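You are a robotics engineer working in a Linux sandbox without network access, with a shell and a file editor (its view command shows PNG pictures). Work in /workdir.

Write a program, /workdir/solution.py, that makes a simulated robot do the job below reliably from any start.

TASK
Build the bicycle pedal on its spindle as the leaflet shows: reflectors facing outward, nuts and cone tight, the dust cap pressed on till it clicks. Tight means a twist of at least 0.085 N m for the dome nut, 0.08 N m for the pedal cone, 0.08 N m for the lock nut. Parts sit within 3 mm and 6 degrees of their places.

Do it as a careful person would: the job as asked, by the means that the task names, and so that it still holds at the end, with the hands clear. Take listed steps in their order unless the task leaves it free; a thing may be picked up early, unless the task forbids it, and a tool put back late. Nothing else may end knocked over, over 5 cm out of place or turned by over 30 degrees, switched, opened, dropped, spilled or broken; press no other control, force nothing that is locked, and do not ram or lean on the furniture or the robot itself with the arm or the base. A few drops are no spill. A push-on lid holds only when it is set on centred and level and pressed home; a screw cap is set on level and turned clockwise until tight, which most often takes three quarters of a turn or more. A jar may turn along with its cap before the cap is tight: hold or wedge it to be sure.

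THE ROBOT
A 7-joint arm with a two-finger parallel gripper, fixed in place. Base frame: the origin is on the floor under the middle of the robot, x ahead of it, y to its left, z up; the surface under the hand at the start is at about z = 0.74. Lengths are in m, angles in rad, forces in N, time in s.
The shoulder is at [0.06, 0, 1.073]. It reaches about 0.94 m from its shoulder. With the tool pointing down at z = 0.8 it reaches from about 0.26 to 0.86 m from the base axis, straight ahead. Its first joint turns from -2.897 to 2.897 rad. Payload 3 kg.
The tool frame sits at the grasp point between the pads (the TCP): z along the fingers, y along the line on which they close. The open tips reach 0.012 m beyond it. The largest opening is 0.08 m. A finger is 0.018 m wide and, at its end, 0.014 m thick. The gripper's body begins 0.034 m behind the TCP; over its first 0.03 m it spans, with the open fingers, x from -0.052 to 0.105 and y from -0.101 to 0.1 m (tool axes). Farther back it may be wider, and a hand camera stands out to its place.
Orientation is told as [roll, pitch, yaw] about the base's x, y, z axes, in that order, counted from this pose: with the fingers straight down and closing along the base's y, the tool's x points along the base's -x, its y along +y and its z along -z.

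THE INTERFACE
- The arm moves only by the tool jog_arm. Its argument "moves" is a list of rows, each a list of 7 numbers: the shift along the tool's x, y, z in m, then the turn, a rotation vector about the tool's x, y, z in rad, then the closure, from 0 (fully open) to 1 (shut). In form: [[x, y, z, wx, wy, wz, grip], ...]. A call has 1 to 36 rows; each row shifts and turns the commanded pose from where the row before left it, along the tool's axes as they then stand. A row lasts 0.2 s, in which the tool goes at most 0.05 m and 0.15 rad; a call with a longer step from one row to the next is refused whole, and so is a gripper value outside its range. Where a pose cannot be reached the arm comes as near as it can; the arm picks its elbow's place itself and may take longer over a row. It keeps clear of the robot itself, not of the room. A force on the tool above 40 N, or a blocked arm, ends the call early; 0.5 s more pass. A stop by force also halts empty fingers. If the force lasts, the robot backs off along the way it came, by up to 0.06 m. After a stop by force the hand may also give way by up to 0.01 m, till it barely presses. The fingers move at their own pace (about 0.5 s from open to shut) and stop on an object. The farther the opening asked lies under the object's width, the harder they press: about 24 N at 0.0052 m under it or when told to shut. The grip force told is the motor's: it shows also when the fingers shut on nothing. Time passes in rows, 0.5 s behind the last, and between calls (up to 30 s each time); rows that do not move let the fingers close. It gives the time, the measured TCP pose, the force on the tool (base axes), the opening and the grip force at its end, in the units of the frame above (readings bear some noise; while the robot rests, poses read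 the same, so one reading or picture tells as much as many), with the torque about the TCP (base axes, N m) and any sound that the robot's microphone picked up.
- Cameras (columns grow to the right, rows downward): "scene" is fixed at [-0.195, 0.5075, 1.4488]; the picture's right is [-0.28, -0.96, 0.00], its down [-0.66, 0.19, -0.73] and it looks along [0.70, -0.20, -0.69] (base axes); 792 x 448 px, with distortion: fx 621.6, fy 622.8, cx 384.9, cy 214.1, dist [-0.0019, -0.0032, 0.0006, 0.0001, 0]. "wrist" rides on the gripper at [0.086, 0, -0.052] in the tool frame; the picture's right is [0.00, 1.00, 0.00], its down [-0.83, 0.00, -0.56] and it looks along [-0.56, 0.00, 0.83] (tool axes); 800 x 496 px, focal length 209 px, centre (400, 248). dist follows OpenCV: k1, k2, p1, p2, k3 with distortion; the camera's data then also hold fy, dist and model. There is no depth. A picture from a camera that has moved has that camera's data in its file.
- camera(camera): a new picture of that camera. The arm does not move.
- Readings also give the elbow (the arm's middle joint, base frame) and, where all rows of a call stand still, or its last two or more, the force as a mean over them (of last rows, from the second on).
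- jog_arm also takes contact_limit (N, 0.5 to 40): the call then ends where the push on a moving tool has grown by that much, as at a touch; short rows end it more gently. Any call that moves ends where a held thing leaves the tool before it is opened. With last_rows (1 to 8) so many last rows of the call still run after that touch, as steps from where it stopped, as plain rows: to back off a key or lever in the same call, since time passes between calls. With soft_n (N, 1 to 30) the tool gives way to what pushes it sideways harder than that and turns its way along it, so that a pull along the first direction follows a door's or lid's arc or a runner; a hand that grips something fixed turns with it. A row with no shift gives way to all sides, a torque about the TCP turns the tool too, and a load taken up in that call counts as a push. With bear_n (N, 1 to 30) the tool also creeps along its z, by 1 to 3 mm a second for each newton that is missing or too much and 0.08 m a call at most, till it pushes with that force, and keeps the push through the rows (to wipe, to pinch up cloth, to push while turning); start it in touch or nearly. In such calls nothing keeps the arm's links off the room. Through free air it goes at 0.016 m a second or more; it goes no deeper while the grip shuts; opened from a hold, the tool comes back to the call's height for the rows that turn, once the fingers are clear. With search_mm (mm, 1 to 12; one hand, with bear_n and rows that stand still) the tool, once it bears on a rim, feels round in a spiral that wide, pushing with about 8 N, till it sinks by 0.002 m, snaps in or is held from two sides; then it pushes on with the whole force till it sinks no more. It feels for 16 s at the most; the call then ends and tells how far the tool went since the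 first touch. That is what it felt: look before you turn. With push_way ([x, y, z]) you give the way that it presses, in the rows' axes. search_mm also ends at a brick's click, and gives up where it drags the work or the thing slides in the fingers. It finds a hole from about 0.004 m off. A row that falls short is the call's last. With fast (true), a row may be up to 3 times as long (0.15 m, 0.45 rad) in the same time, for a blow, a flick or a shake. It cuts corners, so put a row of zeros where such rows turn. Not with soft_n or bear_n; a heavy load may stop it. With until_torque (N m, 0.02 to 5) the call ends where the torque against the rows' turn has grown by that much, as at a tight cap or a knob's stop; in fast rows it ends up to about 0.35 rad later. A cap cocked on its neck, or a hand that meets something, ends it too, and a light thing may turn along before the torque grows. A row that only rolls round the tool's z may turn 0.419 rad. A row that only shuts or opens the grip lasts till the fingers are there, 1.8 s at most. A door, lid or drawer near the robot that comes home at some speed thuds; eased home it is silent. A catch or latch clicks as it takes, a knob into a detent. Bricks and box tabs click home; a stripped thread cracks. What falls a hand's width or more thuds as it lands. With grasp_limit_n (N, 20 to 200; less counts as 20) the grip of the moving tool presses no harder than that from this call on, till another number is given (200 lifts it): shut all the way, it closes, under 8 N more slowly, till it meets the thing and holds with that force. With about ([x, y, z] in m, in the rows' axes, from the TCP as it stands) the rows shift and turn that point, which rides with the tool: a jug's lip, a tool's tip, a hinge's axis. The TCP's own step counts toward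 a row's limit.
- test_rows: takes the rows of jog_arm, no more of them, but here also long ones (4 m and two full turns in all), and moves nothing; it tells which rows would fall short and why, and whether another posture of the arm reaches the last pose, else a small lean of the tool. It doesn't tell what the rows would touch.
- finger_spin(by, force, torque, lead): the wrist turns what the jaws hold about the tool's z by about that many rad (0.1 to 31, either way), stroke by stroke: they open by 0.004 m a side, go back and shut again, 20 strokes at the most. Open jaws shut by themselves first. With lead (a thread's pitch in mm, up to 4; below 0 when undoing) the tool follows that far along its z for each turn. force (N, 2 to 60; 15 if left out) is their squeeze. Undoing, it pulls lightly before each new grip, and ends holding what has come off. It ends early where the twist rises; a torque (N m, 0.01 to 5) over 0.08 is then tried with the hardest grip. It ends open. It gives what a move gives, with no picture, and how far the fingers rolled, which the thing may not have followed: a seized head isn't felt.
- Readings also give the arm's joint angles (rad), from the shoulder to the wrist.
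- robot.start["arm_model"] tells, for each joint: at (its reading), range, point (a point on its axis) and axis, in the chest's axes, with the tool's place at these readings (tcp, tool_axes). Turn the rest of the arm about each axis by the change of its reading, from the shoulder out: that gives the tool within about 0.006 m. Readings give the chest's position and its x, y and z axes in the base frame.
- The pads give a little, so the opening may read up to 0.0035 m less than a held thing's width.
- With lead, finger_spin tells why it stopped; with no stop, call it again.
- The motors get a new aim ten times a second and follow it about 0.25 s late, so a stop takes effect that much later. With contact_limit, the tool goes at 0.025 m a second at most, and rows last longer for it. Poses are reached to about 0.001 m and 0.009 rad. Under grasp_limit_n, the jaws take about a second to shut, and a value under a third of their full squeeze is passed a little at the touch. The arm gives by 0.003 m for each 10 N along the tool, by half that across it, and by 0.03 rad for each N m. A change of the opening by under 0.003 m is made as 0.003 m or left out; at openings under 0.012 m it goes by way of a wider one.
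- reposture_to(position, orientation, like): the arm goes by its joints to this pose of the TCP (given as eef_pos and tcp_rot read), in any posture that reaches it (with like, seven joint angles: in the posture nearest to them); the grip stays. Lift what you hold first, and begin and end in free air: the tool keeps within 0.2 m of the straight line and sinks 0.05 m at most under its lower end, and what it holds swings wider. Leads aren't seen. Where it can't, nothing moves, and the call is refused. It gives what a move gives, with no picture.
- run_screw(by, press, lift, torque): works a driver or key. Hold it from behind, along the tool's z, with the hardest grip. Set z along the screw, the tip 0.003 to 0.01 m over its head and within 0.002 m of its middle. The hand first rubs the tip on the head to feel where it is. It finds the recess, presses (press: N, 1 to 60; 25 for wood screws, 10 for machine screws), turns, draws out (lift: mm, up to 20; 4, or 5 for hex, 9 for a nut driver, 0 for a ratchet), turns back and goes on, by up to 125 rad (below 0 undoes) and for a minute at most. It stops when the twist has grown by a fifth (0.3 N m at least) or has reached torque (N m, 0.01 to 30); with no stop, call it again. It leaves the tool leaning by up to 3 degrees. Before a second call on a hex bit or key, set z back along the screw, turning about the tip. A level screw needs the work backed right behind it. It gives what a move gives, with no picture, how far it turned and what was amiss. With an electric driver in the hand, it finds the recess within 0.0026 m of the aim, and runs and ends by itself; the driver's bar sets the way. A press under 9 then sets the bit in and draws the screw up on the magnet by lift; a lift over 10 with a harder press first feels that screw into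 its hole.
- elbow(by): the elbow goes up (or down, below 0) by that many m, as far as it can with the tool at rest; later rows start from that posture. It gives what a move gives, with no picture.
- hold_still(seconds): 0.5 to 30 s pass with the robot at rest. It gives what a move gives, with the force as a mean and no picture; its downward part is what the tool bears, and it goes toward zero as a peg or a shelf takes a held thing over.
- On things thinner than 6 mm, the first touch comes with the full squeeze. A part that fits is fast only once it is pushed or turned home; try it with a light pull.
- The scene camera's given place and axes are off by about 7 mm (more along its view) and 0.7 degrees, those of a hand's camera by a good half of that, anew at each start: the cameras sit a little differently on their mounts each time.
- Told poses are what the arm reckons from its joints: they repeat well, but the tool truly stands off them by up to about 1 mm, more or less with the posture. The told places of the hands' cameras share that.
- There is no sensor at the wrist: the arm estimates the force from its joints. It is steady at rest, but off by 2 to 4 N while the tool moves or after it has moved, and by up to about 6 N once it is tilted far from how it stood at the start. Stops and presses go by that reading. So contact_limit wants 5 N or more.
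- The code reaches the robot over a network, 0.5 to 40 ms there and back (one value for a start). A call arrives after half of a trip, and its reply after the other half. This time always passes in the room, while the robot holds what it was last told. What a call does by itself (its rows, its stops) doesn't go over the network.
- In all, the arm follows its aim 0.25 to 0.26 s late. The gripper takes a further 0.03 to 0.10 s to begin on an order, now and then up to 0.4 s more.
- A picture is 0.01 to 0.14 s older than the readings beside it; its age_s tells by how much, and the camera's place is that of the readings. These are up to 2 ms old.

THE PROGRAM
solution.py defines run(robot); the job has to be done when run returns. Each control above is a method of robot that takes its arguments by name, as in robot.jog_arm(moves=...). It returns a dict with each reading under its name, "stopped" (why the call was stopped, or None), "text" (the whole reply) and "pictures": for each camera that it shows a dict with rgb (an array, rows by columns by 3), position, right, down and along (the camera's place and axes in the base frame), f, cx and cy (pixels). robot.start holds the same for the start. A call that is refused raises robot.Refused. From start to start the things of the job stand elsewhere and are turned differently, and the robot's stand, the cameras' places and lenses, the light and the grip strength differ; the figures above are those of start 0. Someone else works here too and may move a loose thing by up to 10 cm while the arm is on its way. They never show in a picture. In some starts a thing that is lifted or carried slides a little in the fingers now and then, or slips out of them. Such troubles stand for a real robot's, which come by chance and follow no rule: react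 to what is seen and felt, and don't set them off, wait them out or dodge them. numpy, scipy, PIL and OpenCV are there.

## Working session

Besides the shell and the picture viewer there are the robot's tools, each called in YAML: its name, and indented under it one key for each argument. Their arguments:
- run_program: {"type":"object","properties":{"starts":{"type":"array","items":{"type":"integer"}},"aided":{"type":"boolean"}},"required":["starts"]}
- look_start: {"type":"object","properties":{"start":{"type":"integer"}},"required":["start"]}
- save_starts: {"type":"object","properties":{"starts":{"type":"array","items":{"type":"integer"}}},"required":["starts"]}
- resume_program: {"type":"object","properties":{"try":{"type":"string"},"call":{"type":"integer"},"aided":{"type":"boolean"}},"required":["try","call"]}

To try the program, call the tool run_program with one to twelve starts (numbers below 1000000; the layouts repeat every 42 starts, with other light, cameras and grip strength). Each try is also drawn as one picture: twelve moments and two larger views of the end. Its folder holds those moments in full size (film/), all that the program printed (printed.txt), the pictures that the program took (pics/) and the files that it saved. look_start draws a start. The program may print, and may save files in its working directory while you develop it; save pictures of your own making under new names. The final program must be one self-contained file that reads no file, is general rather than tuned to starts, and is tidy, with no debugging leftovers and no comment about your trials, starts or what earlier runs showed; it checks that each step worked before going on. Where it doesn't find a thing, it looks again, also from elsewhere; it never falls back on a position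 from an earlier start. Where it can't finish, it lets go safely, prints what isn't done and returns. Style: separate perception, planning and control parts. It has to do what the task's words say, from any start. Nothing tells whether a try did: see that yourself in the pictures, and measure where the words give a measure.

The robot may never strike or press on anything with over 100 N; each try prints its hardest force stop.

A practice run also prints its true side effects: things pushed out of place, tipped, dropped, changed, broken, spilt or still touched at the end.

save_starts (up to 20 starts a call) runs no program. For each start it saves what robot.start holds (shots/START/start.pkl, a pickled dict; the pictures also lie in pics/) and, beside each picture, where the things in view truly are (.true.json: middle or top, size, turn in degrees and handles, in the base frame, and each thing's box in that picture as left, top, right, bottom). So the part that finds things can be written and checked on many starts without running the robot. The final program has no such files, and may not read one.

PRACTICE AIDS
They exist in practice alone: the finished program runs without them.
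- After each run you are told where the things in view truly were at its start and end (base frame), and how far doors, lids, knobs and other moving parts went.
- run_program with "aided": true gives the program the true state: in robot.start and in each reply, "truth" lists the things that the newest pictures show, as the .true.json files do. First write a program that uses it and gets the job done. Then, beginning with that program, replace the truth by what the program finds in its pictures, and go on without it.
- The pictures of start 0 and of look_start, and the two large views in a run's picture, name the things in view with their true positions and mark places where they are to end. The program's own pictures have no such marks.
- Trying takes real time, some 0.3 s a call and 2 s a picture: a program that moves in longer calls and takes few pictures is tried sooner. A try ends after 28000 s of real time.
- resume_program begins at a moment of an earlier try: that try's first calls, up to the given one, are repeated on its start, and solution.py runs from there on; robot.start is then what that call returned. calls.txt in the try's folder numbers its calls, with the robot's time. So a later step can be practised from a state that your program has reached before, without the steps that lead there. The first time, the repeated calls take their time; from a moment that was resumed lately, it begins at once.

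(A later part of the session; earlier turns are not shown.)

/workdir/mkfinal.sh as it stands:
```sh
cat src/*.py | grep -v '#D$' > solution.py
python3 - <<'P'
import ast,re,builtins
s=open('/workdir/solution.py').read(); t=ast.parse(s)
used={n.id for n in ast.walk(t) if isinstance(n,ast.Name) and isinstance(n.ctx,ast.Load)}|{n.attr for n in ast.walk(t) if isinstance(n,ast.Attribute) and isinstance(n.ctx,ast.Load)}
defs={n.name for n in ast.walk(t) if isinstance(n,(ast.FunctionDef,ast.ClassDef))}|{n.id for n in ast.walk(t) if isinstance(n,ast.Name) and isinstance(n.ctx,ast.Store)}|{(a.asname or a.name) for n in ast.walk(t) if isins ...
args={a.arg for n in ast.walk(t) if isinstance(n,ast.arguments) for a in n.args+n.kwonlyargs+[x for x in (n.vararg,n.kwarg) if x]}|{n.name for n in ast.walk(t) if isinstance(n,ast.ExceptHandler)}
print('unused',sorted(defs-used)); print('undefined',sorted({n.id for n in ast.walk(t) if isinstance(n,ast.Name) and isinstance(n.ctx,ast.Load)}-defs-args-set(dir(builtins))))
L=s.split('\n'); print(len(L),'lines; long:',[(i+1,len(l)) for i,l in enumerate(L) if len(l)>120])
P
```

```bash
cd /workdir && grep -n "STEP dust cap" runs/061_start1108/log.txt; awk '/STEP dust cap/{f=1} f' runs/061_start1108/log.txt | grep "^#" | grep -v "lead\|flat" | cut -c1-170 | tail -60; echo ======; awk '/STEP lower ball race/{f=1} /STEP frame/{f=0} f' runs/061_start1104/log.txt | grep "^#" | grep -v "lead\|flat" | cut -c1-170 | head -70; sed -n 1,250p src/g_job.py
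```

```text
1068:# STEP dust cap
#   edges 0.63 0.63 [1.   0.99 1.  ]
#  seen tread (-0.25 -0.88 0.87 yaw 4.2 tilt -0.1 -0.1) 0.82
#   edges 0.79 0.80 [1.   1.   0.69]
#  seen tread (-0.66 0.44 1.09 yaw -2.4 tilt -0.1 -0.1) 0.89
#  SQUARE 4.2 lag 8.4
#  frame (-0.88 0.38 38.50 yaw -1.0 tilt -0.1 -0.1)
#   edges 0.64 0.64 [1.   0.95 1.  ]
#  seen tread (-0.24 -1.07 1.22 yaw -0.7 tilt -0.0 0.1) 0.82
#   edges 0.75 0.76 [1. 1. 1.]
#  seen tread (-0.77 0.40 0.97 yaw -2.3 tilt -0.2 -0.0) 0.87
#  confirm dust cap (233.22 540.69 739.99 yaw 0.0 tilt 0.0 0.0) moved 0.6 0.54
#  confirm dust cap (233.10 540.84 739.98 yaw 0.0 tilt 0.0 0.0) moved 0.2 0.53
#   at rest: off [-0.2 -0.3] change [ 0.22 -0.06  0.01] [-0.  0.  0.] 0.51
#  took dust cap gap 28.6 lean -0 twist 18 hold (-0.00 0.01 -31.85 yaw -90.0 tilt 0.1 -0.2)
#   in flight: change [-0.1   0.01  0.18] [-0. -0. -0.] 0.68 0.68 <- 0.64
#   line [-0.03  0.03]
#   lowered to [0.23 0.27 2.26] [1.1 3.4 3.1] False
#   pressed None [0.4 1.9 9.5] [0.4 0.8 2.8]
#   pressed None [ 0.4  2.5 10.9] [0.6 0.5 2.8]
#   pressed None [-0.1  1.4 14.6] [0.6 0.8 2.7]
#   pressed None [ 0.3  1.3 16.3] [0.4 0.7 2.7]
#   pressed None [ 0.3  0.8 19.6] [0.3 0.9 2.7]
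#   pressed None [-0.2  1.4 20.4] [0.3 0.8 2.6]
#   pressed None [-0.4  1.3 23.5] [0.3 0.8 2.6]
#   pressed None [-0.5  0.7 25.2] [0.4 1.  2.6]
#   pressed None [ 1.   1.6 28.5] [0.1 0.7 2.5]
#  frame (-0.92 -0.26 38.52 yaw 0.1 tilt 0.1 -0.2)
#   edges 0.73 0.74 [1. 1. 1.]
#  seen tread (-0.03 -1.19 1.30 yaw -0.6 tilt 0.0 0.2) 0.87
#   edges 0.75 0.71 [1.   1.   0.98]
#  seen tread (-0.87 0.02 -0.23 yaw -2.5 tilt -0.2 -0.0) 0.88
#   edges 0.61 0.61 [1.   0.96 1.  ]
#  seen dust cap (0.27 -0.23 1.09 yaw 0.0 tilt -0.1 0.1) 0.80
# SETBACK the dust cap is not in its place [284. 627. 912.]
#  frame (-1.01 -0.01 38.48 yaw 0.2 tilt 0.2 -0.2)
#   edges 0.75 0.74 [1. 1. 1.]
#  seen tread (0.07 -1.22 1.91 yaw -0.9 tilt -0.0 0.2) 0.87
#   edges 0.70 0.65 [0.99 1.   1.  ]
#  seen tread (-0.89 0.09 0.08 yaw -2.5 tilt -0.0 -0.1) 0.85
#   edges 0.61 0.61 [1.   0.97 1.  ]
#  seen dust cap (0.23 -0.24 1.05 yaw 0.0 tilt -0.2 0.1) 0.80
#  MEND dust cap 1.0
#   pressed None [ 0.9 -0.8  4.9] [0.1 0.2 2.3]
#   pressed None [ 0.1 -2.5  8.7] [0.  0.8 2.3]
#   pressed None [-0.2 -2.3 10.3] [0.1 0.6 2.2]
#   pressed None [-0.6 -2.9 13.5] [0.1 0.8 2.2]
#   pressed None [ 0.7 -3.4 15.5] [-0.2  0.9  2.1]
#   pressed None [-0.3 -3.6 18.8] [0.2 0.8 2.1]
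#   pressed None [ 0.5 -3.3 20.1] [0.  0.8 2.1]
#   pressed None [ 0.6 -3.7 23.2] [0.  1.1 1.9]
#   pressed None [ 0.7 -1.7 24.3] [0.1 0.8 1.9]
#   pressed None [ 0.7 -1.6 25.8] [0.3 0.9 1.8]
#   pressed snap [-0.3 -2.6 28.8] [0.3 0.8 0.8]
#  frame (-0.57 -0.28 38.58 yaw 0.4 tilt -0.1 -0.1)
#   edges 0.67 0.70 [1.   0.97 1.  ]
#  seen tread (-0.12 -1.42 1.24 yaw -0.9 tilt -0.1 0.1) 0.84
#   edges 0.75 0.72 [1. 1. 1.]
#  seen tread (-0.71 0.49 0.17 yaw -1.8 tilt -0.2 -0.1) 0.87
#   edges 0.58 0.59 [0.99 0.99 0.94]
#  seen dust cap (0.34 0.04 -0.19 yaw -0.0 tilt 0.1 0.1) 0.79
======
# STEP lower ball race
#  confirm ball race (500.52 349.27 759.99 yaw -47.3 tilt 0.0 -0.0) moved 0.6 0.67
#  confirm ball race (500.44 348.90 759.98 yaw -47.3 tilt 0.0 -0.0) moved 0.4 0.62
#   at rest: off [ 0.7 -0.2] change [ 0.3  -0.11  0.  ] [-0.1  0.   0. ] 0.73
#  took ball race gap 17.7 lean 0 twist 49 hold (-0.97 -0.11 -12.40 yaw -135.1 tilt 0.2 0.1)
# INJECTED lower ball race 2 [418. 435. 806.]
# SETBACK the part has left the fingers [418. 435. 806.]
#  neighbour cone moved 0.2 0.85
#  neighbour dome nut moved 0.2 0.75
#  SIGHTING ball race [419. 435. 740.] (501.26 352.11 759.99 yaw -47.3 tilt 0.0 -0.0) 1.45
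#  SIGHTING ball race [501. 352. 740.] (501.14 352.05 759.99 yaw -47.3 tilt 0.0 -0.0) 1.68
#  accept ball race (501.14 352.05 759.99 yaw -47.3 tilt 0.0 -0.0) 1.68
#  confirm ball race (501.11 351.73 759.99 yaw -47.3 tilt 0.0 -0.0) moved 0.3 0.52
#  confirm ball race (501.00 352.17 759.99 yaw -47.3 tilt 0.0 -0.0) moved 0.5 0.49
#   at rest: off [-0.2 -0.1] change [ 5.19 -0.26 -0.01] [-0.  0.  0.] 0.45
#  took ball race gap 16.7 lean -0 twist 64 hold (-5.04 -0.27 -12.58 yaw -150.1 tilt 0.0 0.1)
#   in flight: change [-0.01  0.07 -0.06] [-0.  0.  0.] 0.36 0.36 <- 0.34
#   line [-0.09  0.03]
#   lowered to [  0.59   0.47 102.82] [1.  0.1 0.9] True
#   lowered to [  0.39  -0.33 101.82] [ 0.9 -0.2  0.6] True
#   in flight: change [ 0.    0.02 -0.11] [-0.  0.  0.] 0.42 0.41 <- 0.41
#   line [ 0.89 -0.23]
#   lowered to [  1.21   0.13 102.57] [ 0.1 -1.1  2.3] True
#   lowered to [  1.21   0.13 102.17] [ 0.7 -1.3  2. ] True
#   in flight: change [-0.01  0.11 -1.61] [-0.  0.  0.] 0.47 0.35 <- 0.31
#   line [-0.4   0.31]
#   lowered to [  0.2    0.48 102.75] [ 0.4 -0.3  0.6] True
#   lowered to [  0.2    0.58 102.35] [ 1.2 -0.1  0.9] True
#   in flight: change [-0.01  0.   -0.65] [0. 0. 0.] 0.41 0.38 <- 0.26
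#   line [0.38 0.25]
#   lowered to [  0.23   1.25 102.36] [ 1.  -0.2  2.1] True
#   lowered to [  0.33   0.85 102.06] [ 0.  -0.2  1.8] True
#   in flight: change [0.01 0.07 0.41] [-0. -0.  0.] 0.40 0.38 <- 0.29
#   line [ 0.01 -0.19]
#   lowered to [  0.49   0.2  101.32] [ 0.6 -0.1  2.3] True
#   lowered to [  0.49  -0.2  101.12] [ 0.5 -0.3  2.7] True
#   in flight: change [-0.01  0.07 -0.43] [0. 0. 0.] 0.42 0.41 <- 0.35
#   line [-0.18 -0.08]
#   lowered to [  0.97  -0.91 102.02] [0.6 1.  1.6] True
#   lowered to [  0.97  -1.01 101.92] [0.7 0.7 0.4] True
#   in flight: change [-0.01  0.03 -0.54] [0. 0. 0.] 0.43 0.43 <- 0.37
#   line [-0.2 -0.2]
#   lowered to [  1.45   0.36 102.73] [0.4 0.  1.2] True
#   lowered to [  1.35   0.36 102.53] [ 0.6 -0.1  1.3] True
#   in flight: change [-0.01  0.01 -0.06] [0. 0. 0.] 0.46 0.45 <- 0.45
#   line [0.14 0.11]
#   lowered to [  0.22   1.34 102.22] [ 0.5 -0.1  0.9] True
#   lowered to [  0.32   1.44 101.32] [-0.5  0.9  1.6] True
#   in flight: change [-0.   -0.    0.15] [ 0. -0.  0.] 0.41 0.41 <- 0.39
#   line [ 0.41 -0.46]
#   lowered to [-1.0000e-01  8.5000e-01  1.0068e+02] [ 1.8 -0.6  1.7] True
#   lowered to [ -0.2    0.95 100.68] [ 1.8 -0.9  2.3] True
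#   in flight: change [ 0.   -0.05  2.08] [ 0.  0. -0.] 0.41 0.35 <- 0.37
#   line [-0.23  0.  ]
#   lowered to [-1.18 -0.12 99.29] [ 0.9 -0.1  1.1] True
#   in flight: change [0.   0.01 0.02] [-0. -0.  0.] 0.37 0.37 <- 0.38
#   line [ 0.15 -0.05]
#   lowered to [ 0.29 -1.3  97.62] [0.6 0.1 2. ] True
#   lowered to [ 0.3  -1.4  97.62] [ 0.4 -0.3  1.8] True
#   in flight: change [-0.    0.05 -0.47] [0. 0. 0.] 0.33 0.38 <- 0.27
#   line [0.1  0.03]
#   lowered to [ 0.97 -1.44 98.65] [-0.9 -0.9  1.3] True
#   in flight: change [-0.   -0.   -0.08] [ 0. -0. -0.] 0.36 0.38 <- 0.37
#   line [0.07 0.04]
#   lowered to [ 1.45  0.79 98.48] [-0.4 -0.8  1.1] True
#   lowered to [ 1.46  0.79 98.38] [0.1 0.1 0.6] True
#   in flight: change [-0.   -0.03  0.05] [ 0.  0. -0.] 0.30 0.31 <- 0.32
#   line [ 0.03 -0.14]
#   lowered to [ 0.32  2.87 97.48] [-0.5 -0.6  2. ] True
#   lowered to [ 0.81  2.66 97.88] [-1.1 -0.3  3.5] True


# ======================================================================================
# The leaflet's steps
# ======================================================================================

STROKE = pi / 3
ALONG = (0, pi)
FRAME_Z, TREAD_Z, PLATE_Z = 38.5, 3.1, 71.0


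@dataclass(eq=False)
class Step:
    name: str
    kind: Kind
    seat: np.ndarray        # where the part belongs, counted from its carrier
    carrier: "Step"         # the step whose part takes it; None for the stand
    entry: float            # how far over its seat the part first meets the spindle, a rod or the slot
    stop: float             # how far over its seat it is let go, or meets its thread
    headings: tuple = ()    # for a part that is round or a nut: those of the hand that keep clear of the rest
    pitch: float = 0.0      # of its thread
    twist: float = 0.0      # N m to which it is tightened
    part: Part = None
    attempts: int = 0
    fast: bool = False      # the nut has been tightened, or the cap pressed home


def leaflet_steps():
    sides, turning = (turn(), turn(z=pi)), tuple(heading + STROKE / 2 for heading in ALONG)
    frame = Step("frame", FRAME_KIND, shift(z=FRAME_Z), None, 104.5, 0)
    treads = [Step("tread", TREAD_KIND, side @ shift(ROD_X, 0, TREAD_Z), frame, 80, 0) for side in sides]
    return [
        Step("lower ball race", RACE_KIND, shift(z=36.5), None, 106.5, 75.5, ALL_ROUND),
        frame,
        *treads,
        *(Step("reflector", REFLECTOR_KIND, shift(9.7, 0, 8), tread, 60, 19) for tread in treads),
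        Step("end plate", PLATE_KIND, shift(z=PLATE_Z), frame, 33.5, 0),
        *(Step("dome nut", DOME_KIND, side @ shift(ROD_X, 0, PLATE_Z + 4), frame, 8, 5.5, turning, 0.8, 0.1)
          for side in sides),
        Step("upper ball race", RACE_KIND, shift(z=117.8), None, 25.2, 5, (-0.4, 0, 0.4, pi - 0.4, pi, pi + 0.4)),
        Step("cone", CONE_KIND, shift(z=123.1), None, 20, 4.5, turning, 1.0, 0.12),
        Step("lock nut", LOCK_NUT_KIND, shift(z=133.1), None, 10, 7, ALL_ROUND, 1.0, 0.12),
        Step("dust cap", CAP_KIND, shift(z=75.4), frame, 35, 3.5, ALL_ROUND),
    ]


class Assembly:
    """Builds the pedal."""

    def __init__(self, shop):
        self.shop, self.arm = shop, shop.arm
        self.to_do, self.done = leaflet_steps(), []

    @property
    def frame(self):
        return next(part for part in self.shop.parts if part.kind is FRAME_KIND)

    @property
    def treads(self):
        return [step for step in self.done if step.kind is TREAD_KIND]

    def seat_of(self, step):
        return (self.shop.stand if step.carrier is None else step.carrier.part.pose) @ step.seat

    def best_seat(self, step, hold):
        """Of a part's equivalent poses in its seat, the one that suits the arm best with this hold; and its cost."""
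        seat, options = self.seat_of(step), []
        if step.headings:
            spins = np.array(step.headings) - heading_of(inv(hold))
        else:
            spins = np.arange(0, 2 * pi - 0.01, step.kind.period)
        for spin in spins:
            tool = seat @ turn(z=spin) @ inv(hold)
            tools = [tool, tool @ turn(z=STROKE)] if step.pitch else [tool]
            if all(reachable(tool, 0) for tool in tools):
                options.append((max(map(twist_cost, tools)), seat @ turn(z=spin)))
        return min(options, key=lambda option: option[0], default=(np.inf, None))[::-1]

    # ---- Checking ----

    def inspect(self, count=2):
        """Views of the pedal from that many sides. The frame has some play, and what it carries goes with it."""
        shop, tools = self.shop, []
        hang = max([0] + [highest(shape, hold) for shape, hold in shop.load()])
        for heading in np.arange(12) * pi / 6:
            tool = drawn_in(shop.stand @ tool_pose((0, 0, max(172, 160 + hang)), heading) @ shift(x=-15))
            if reachable(tool) and heading % pi > 0.1 and (count > 2 or heading % (pi / 2) > 0.1):
                tools.append(tool)
        tools.sort(key=twist_of)
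        now = twist_of(self.arm.aim)
        spans = [tools[first:first + 3 * count - 2:3] for first in range(len(tools))]
        spans = [span for span in spans if len(span) == max(map(len, spans))]
        chosen = min((way for span in spans for way in (span, span[::-1])), key=lambda way: abs(twist_of(way[0]) - now))
        views = [shop.look_from(tool) for tool in chosen]
        for top in [step for step in self.done if step.kind in (FRAME_KIND, PLATE_KIND)][-1:]:
            over = top.seat if top.carrier else np.eye(4)
            pose = fit_pose(top.kind.shape, self.frame.pose @ over, views, FRAME_PLAY, FINE, shop.screens(top.part))
            self.carry_along(self.frame, pose @ inv(over))
            note(' frame', ps(inv(self.shop.stand) @ self.frame.pose))  #D
        for step in self.treads:
            self.measure(step, views)
        return views

    def carry_along(self, part, pose):
        """Gives a part on the pedal a new pose, and those that it carries with it."""
        for step in self.done:
            if step.carrier and step.carrier.part is part:
                self.carry_along(step.part, pose @ inv(part.pose) @ step.part.pose)
        part.pose = pose

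    def measure(self, step, views):
        """Takes the pose of a part on the pedal anew. Returns whether it is seen there."""
        part, seat = step.part, self.seat_of(step)
        pose, score = fit_seated(part.kind, seat, views, self.shop.screens(part))
        note(' seen', step.name, ps(inv(seat) @ pose), '%.2f' % score)  #D
        if score > SEATED:
            self.carry_along(part, pose)
        return score > SEATED

    def offset(self, step):
        return inv(self.seat_of(step)) @ step.part.pose

    def review(self, step):
        """Looks at the pedal. Returns whether the step's part is on it; if it should be but is not, it is lost."""
        shop, part = self.shop, step.part
        views = self.inspect(3 if step.kind in (FRAME_KIND, TREAD_KIND, CAP_KIND) else 2)
        if shop.held is part or norm((part.pose - shop.stand)[:2, 3]) > 50:
            return False
        part.lost = not (self.measure(step, views) or self.measure(step, self.inspect(4)))
        return not part.lost

    def is_home(self, step):
        """Pictures tell heights only roughly, so a part that stays where it is when worked on is given more leeway."""
        offset = self.offset(step)
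        if (step.pitch or step.kind is CAP_KIND) and not step.fast:
            return False
        return norm(offset[:3, 3]) < min(1.1 + 0.5 * step.attempts, 2.8) and tilt_of(offset) < 0.07

    def askew(self, step):
        return abs(yaw_of(self.offset(step)))

    # ---- Fitting ----

    def line_up(self, goal):
        """Brings the held part to a pose, always by the same short way so that the joints' play repeats."""
        arm, hold = self.arm, self.shop.hold
        tool = goal @ inv(hold)
        run_in = carry(turn(z=bearing_of(goal[:3, 3])), [0, 2, 4])
        for _ in range(4):
            arm.move(shift(*run_in) @ tool, tool, tool, sync=False)
            miss = (goal - arm.measured @ hold)[:2, 3]
            if norm(miss) < 0.2:
                break
            tool = shift(*miss) @ tool
        note('  line', miss.round(2))  #D
        return tool

    def lower(self, tool, seat, step):
        """Lowers the held part till its stop or till it sticks, slowly where it may; returns how far over its seat."""
        left = (self.arm.measured @ self.shop.hold - seat)[2, 3]
        while True:
            levels = [left]
            while levels[-1] > step.stop - 1:
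                delicate = levels[-1] > step.entry - 5 or levels[-1] < step.stop + 9
                levels.append(levels[-1] - (1.2 if delicate else 3.5))
            self.arm.move(*(shift(z=level) @ tool for level in (*levels[1:-1], step.stop - 1)), contact_limit=7)
            before, left = left, (self.arm.measured @ self.shop.hold - seat)[2, 3]
            note('  lowered to', (self.arm.measured @ self.shop.hold - seat)[:3, 3].round(2), self.arm.force, bool(self.arm.reading['stopped']))  #D
            if left < step.stop + 1.2 or before - left < 1.2:
                return left

    def insert(self, step):
        """Threads the held part on as far as its stop; where it sticks, it is lifted a little and tried aside."""
        shop = self.shop
        seat, left = self.best_seat(step, shop.hold)[0], step.entry
        if seat is None:
            shop.put_down()
            raise Setback(f"the {step.name} cannot be fitted as it was held")
        shop.travel(shift(z=step.entry + 10) @ seat @ inv(shop.hold))
        shop.check_hold()
        tag(step.name + ' hover')  #D
        for hop in hops(step.kind):
            rise = left + 1.5
            tool = shift(z=-rise) @ self.line_up(shift(z=rise) @ seat @ hop)
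            if self.lower(tool, seat, step) > step.stop + 1.2:
                shop.check_hold()
            left = (self.arm.measured @ shop.hold - seat)[2, 3]
            if left < step.stop + 1.2:
                return
        raise Setback(f"the {step.name} sticks {left:.0f} mm over its seat")

    def feel_for_thread(self, step):
        """A nut that is upside down, which may not show, slides past the thread when it is pushed on."""
        arm, shop = self.arm, self.shop
        start = arm.aim
        arm.move(shift(z=2 - step.stop) @ start, shift(z=1 - step.stop) @ start, stride=1.2, contact_limit=7)
        note('  felt', (arm.measured @ shop.hold - self.seat_of(step))[:3, 3].round(1), arm.force)  #D
        if (arm.measured @ shop.hold - self.seat_of(step))[2, 3] < 0.4 * step.stop:
            shop.hold, step.part.pose = overturned(step.kind, shop.hold), overturned(step.kind, step.part.pose)
            raise Setback(f"the {step.name} misses its thread, and may be upside down")
        arm.move(start, sync=False)

    def fit(self, step):
        """Puts the held part on the pedal and lets go of it; a nut is screwed down, and the cap pressed on."""
        step.fast = False
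        self.insert(step)
        if step.kind is CAP_KIND:
            step.fast = self.arm.press(shift(z=-step.stop) @ self.arm.aim, 28)
        if step.kind in (CONE_KIND, LOCK_NUT_KIND):
            self.feel_for_thread(step)
        if step.pitch:
            self.arm.roll(STROKE)
        self.shop.release(8)
        if step.pitch:
            self.screw_down(step, step.stop)

    def hand_at(self, step, place):
        """A pose of the hand, fingers down, with the TCP at a place that is counted from the step's seat."""
        for grip in (tool_pose(place, heading) for heading in ALONG):
            seat = self.best_seat(step, inv(grip))[0]
            if seat is not None:
                return seat @ grip
        raise Setback(f"the hand cannot get at the {step.name}")

    def approach(self, tool, gap):
        """Lowers the hand, opened that wide, to a pose on the pedal."""
        self.shop.rise(TABLE_Z + 172)
        self.arm.jaws(gap)
        self.shop.travel(shift(z=max(20, TABLE_Z + 172 - tool[2, 3])) @ tool)

    def screw_down(self, step, rise):
        """Runs a nut down from that far over its seat, the last turns with an eye on the twist, and tightens it."""
        arm, start = self.arm, self.hand_at(step, (0, 0, TIP + 2.3))
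        arm.go(start)
        arm.strokes(round((rise / step.pitch - 2.3) * 2 * pi / STROKE), STROKE, start)
        stroke = partial(arm.spin, start, by=STROKE, lead=step.pitch)
        resisted = False
        for _ in range(24):
            if stroke(torque=step.twist):
                stroke(torque=1.4 * step.twist)
                resisted, step.fast = True, stroke(torque=step.twist)
            if step.fast or arm.gap < step.kind.width + 3:
                return
        step.fast = resisted    # the thread is used up by now, so the fingers have been slipping on a tight nut

    def square_up(self, step, lag):
        """Takes a tread by its outer end and turns it into line, and beyond that by the angle by which it lags.

        The frame goes along first, as far as its pegs let it.
        """
```

```bash
cd /workdir && awk '/STEP lower ball race/{f=1} /STEP frame/{f=0} f' runs/061_start1104/log.txt | grep "^#" | grep -v "lead\|flat" | cut -c1-170 | tail -n +71 | head -60; echo; grep -h "pressed snap" runs/0[456]*/log.txt | sed 's/.*snap *\[//; s/\].*//' | awk '{print $3}' | sort -n | tr '\n' ' '
```

```text
#   in flight: change [ 0.   -0.03  0.26] [ 0.  0. -0.] 0.35 0.32 <- 0.31
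#   line [ 0.21 -0.55]
#   lowered to [-1.46  1.59 97.03] [0.  0.7 2.1] True
#   lowered to [-1.45  1.69 96.73] [-0.3  1.3  4. ] True
#   in flight: change [-0.    0.03 -0.53] [-0. -0.  0.] 0.42 0.43 <- 0.32
#   line [-0.3  -0.13]
#   lowered to [-1.   -0.7  98.29] [2.4 4.8 2.6] True
#   lowered to [-1.07 -0.76 98.41] [2.1 4.4 3.3] True
#   in flight: change [-0.    0.03  0.12] [-0.  0.  0.] 0.39 0.37 <- 0.35
#   line [ 0.27 -0.42]
#   lowered to [-1.000e-02 -2.180e+00  9.827e+01] [0.9 4.8 1. ] True
#   lowered to [-0.11 -2.28 98.47] [0.5 4.6 2.2] True
#   in flight: change [ 0.01 -0.    1.01] [-0. -0. -0.] 0.37 0.28 <- 0.33
# SETBACK the lower ball race sticks 97 mm over its seat [324. 536. 886.]
#  put down ball race (407.80 255.34 740.52 yaw -83.5 tilt 0.0 0.1) lean -0
#  confirm ball race (408.12 255.47 740.00 yaw -83.5 tilt 0.0 0.0) moved 0.4 0.77
#  confirm ball race (408.19 255.33 740.00 yaw -83.5 tilt 0.0 0.0) moved 0.1 0.79
#   at rest: off [-0.2 -0.6] change [ 0.64 -0.11  0.  ] [-0.  0. -0.] 0.82
#  took ball race gap 17.3 lean -0 twist 45 hold (-0.40 -0.10 -12.50 yaw -165.3 tilt -0.1 0.1)
#   in flight: change [-0.03  0.01  0.05] [-0.  0.  0.] 0.74 0.73 <- 0.72
#   line [0.41 0.26]
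#   lowered to [5.000e-01 2.000e-02 8.223e+01] [ 0.  -0.4  1.9] True
#   lowered to [-0.11 -0.16 74.33] [-0.2 -0.5  2.8] False
#  seen lower ball race (-0.00 -0.00 0.00 yaw -0.0 tilt 0.0 0.0) 1.00

10.7 11.1 12.3 13.8 14.6 14.7 14.7 14.7 15.2 15.9 15.9 16.2 16.2 16.3 16.3 16.6 17. 17. 17.1 17.3 17.8 17.9 18. 18.1 18.2 18.6 19.3 19.8 19.9 19.9 20. 20.1 20.3 20.4 20.5 20.5 20.6 20.6 20.7 20.8 20.8 20.9 21.1 21.2 21.3 21.7 22.5 22.8 23.7 23.7 23.7 24.1 24.5 24.6 24.7 25.2 26.1 27.3 28.2 28.8 28.9 
```

```bash
cd /workdir && sh mkfinal.sh && cp solution.py tmp/final_062.py && sed -n 1,45p solution.py && grep -n -i "truth\|open(\|pickle\|note(\|tag(\|#D\|start [0-9]\|trial\|practice\|debug\|sleep" solution.py; grep -n "  # " solution.py | cut -c1-160
```

```text
unused ['_', '__init__', '__str__', 'run']
undefined []
2599 lines; long: []
"""Builds the rubber-block bicycle pedal on its spindle.

Lengths are in mm, angles in rad, and poses are 4x4 matrices in the base frame.
"""
from contextlib import suppress
from dataclasses import dataclass, replace
from functools import cached_property, lru_cache, partial
from heapq import heapify, heappop, heappush
from itertools import chain, islice, product
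from typing import Callable

import cv2
import numpy as np
from numpy import pi
from numpy.linalg import inv, norm
from scipy.ndimage import gaussian_filter1d
from scipy.spatial.transform import Rotation


# ======================================================================================
# Geometry
# ======================================================================================

def shift(x=0.0, y=0.0, z=0.0):
    pose = np.eye(4)
    pose[:3, 3] = x, y, z
    return pose


def turn(x=0.0, y=0.0, z=0.0):
    pose = np.eye(4)
    pose[:3, :3] = Rotation.from_rotvec([x, y, z]).as_matrix()
    return pose


def make_pose(axes, place):
    pose = shift(*place)
    pose[:3, :3] = Rotation.from_matrix(axes).as_matrix()
    return pose


def upright(x, y, z, yaw=0.0):
    return shift(x, y, z) @ turn(z=yaw)


396:    period: float               # turn about its bore after which it looks the same; 0 if it is round
397:    bore: float                 # radius of the hole or hollow in its top
398:    width: float                # between the jaws
399:    grip_height: float          # of the TCP over its foot, when it is fitted
400:    headings: tuple             # with which it can be fitted
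401:    rests: tuple                # ways in which it can rest on the table, upright first
402:    slant: float = 0.0          # how far the hand may lean when it is fitted
403:    steadiness: float = 0.03    # tilt from which it rights itself when it is let go
404:    spare_grips: tuple = ()     # headings and widths with which it can be moved, but not fitted
405:    two_ended: bool = False     # it looks much the same upside down, but has to be fitted the right way up
406:    reversible: bool = False    # it looks just the same upside down
407:    hollows: np.ndarray = ()    # pairs of points whose contrast tells its ends and sides apart
449:    pose: np.ndarray                        # as last known
450:    place: np.ndarray = None                # where it comes in the tray, if it does
451:    stowed: bool = False                    # it is at that place
454:    missed_at: tuple = ()                   # places where it was looked for in vain
455:    use_cost: Callable = lambda hold: 0     # how ill a hold suits its fitting
467:        self.clarity = clarity      # how well its edges show, counted against those of a sharp camera
673:    if colour == "speckled":    # the balls and the cage of a race blend to the colour of wood, which has no specks
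842:    middle = shift(*TRAY_BOARD.mean(0))     # only the parts on it tell which way round the board lies
906:    beside = around[around[:, 2] < highest(kind.shape, pose)][:70]      # points over it would show its colour
963:        if kind is CAP_KIND and abs(eye[2]) < 0.15 * norm(eye):     # its mouth is seen edge-on
1092:SEEN, SEATED, SHARP = 0.42, 0.6, 0.66           # of agreements; the last is the stand's in sharp pictures
1093:LIKELY, CONVINCING, CERTAIN = 0.6, 0.85, 1.1    # of merits
1105:        if kind is TREAD_KIND and abs(askew) < 0.1:     # black between black pads, it shows less well than before
1154:    if kind is RACE_KIND:       # the next part takes it along, so anywhere well down the spindle will do
1176:                 (1.0, 300, 1830, -1.5), (1.0, 500, 1500, -0.7), (1.0, 450, 1150, 0.0)]  # bearing, radius, z, pitch
1312:    heights = [*heights[2:], max(heights[-1], goal[2, 3])]     # each climb is made one waypoint early
1465:        in_hollow = kind is CAP_KIND and abs(tool[:3, 1] @ pose[:3, 2]) > 0.5      # it would stay on the finger
1779:            if self.force[2] > 10:      # the arm gives unevenly, which would make the push slant
1824:        self.evidence = self.background = None      # the survey's views: whole, and with the kit's parts left out
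1875:    # ---- Finding ----
1933:        for _ in range(2):      # the parts that are found first may hide others in some of the views
1956:        steel = part.kind.colour == "steel"     # which does not show against the end plate
2028:    # ---- Fetching ----
2108:            part.lost = part.kind is REFLECTOR_KIND     # it topples easily, which a single view does not show
2220:    # ---- Mending ----
2266:    seat: np.ndarray        # where the part belongs, counted from its carrier
2267:    carrier: "Step"         # the step whose part takes it; None for the stand
2268:    entry: float            # how far over its seat the part first meets the spindle, a rod or the slot
2269:    stop: float             # how far over its seat it is let go, or meets its thread
2270:    headings: tuple = ()    # for a part that is round or a nut: those of the hand that keep clear of the rest
2271:    pitch: float = 0.0      # of its thread
2272:    twist: float = 0.0      # N m to which it is tightened
2275:    fast: bool = False      # the nut has been tightened, or the cap pressed home
2329:    # ---- Checking ----
2390:    # ---- Fitting ----
2488:        step.fast = resisted    # the thread is used up by now, so the fingers have been slipping on a tight nut
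2515:            if rise < 1:    # the twist of a nut that is tight already does not rise, so it is eased first
2519:            step.fast |= rise < 1 and step.attempts > 2     # not even the hardest grip moves it
2525:            step.fast |= clicked or rise < 0.6      # a cap that is home already does not click again
2594:    except Exception as reason:     # whatever has gone wrong, the hand still has to let go safely
```

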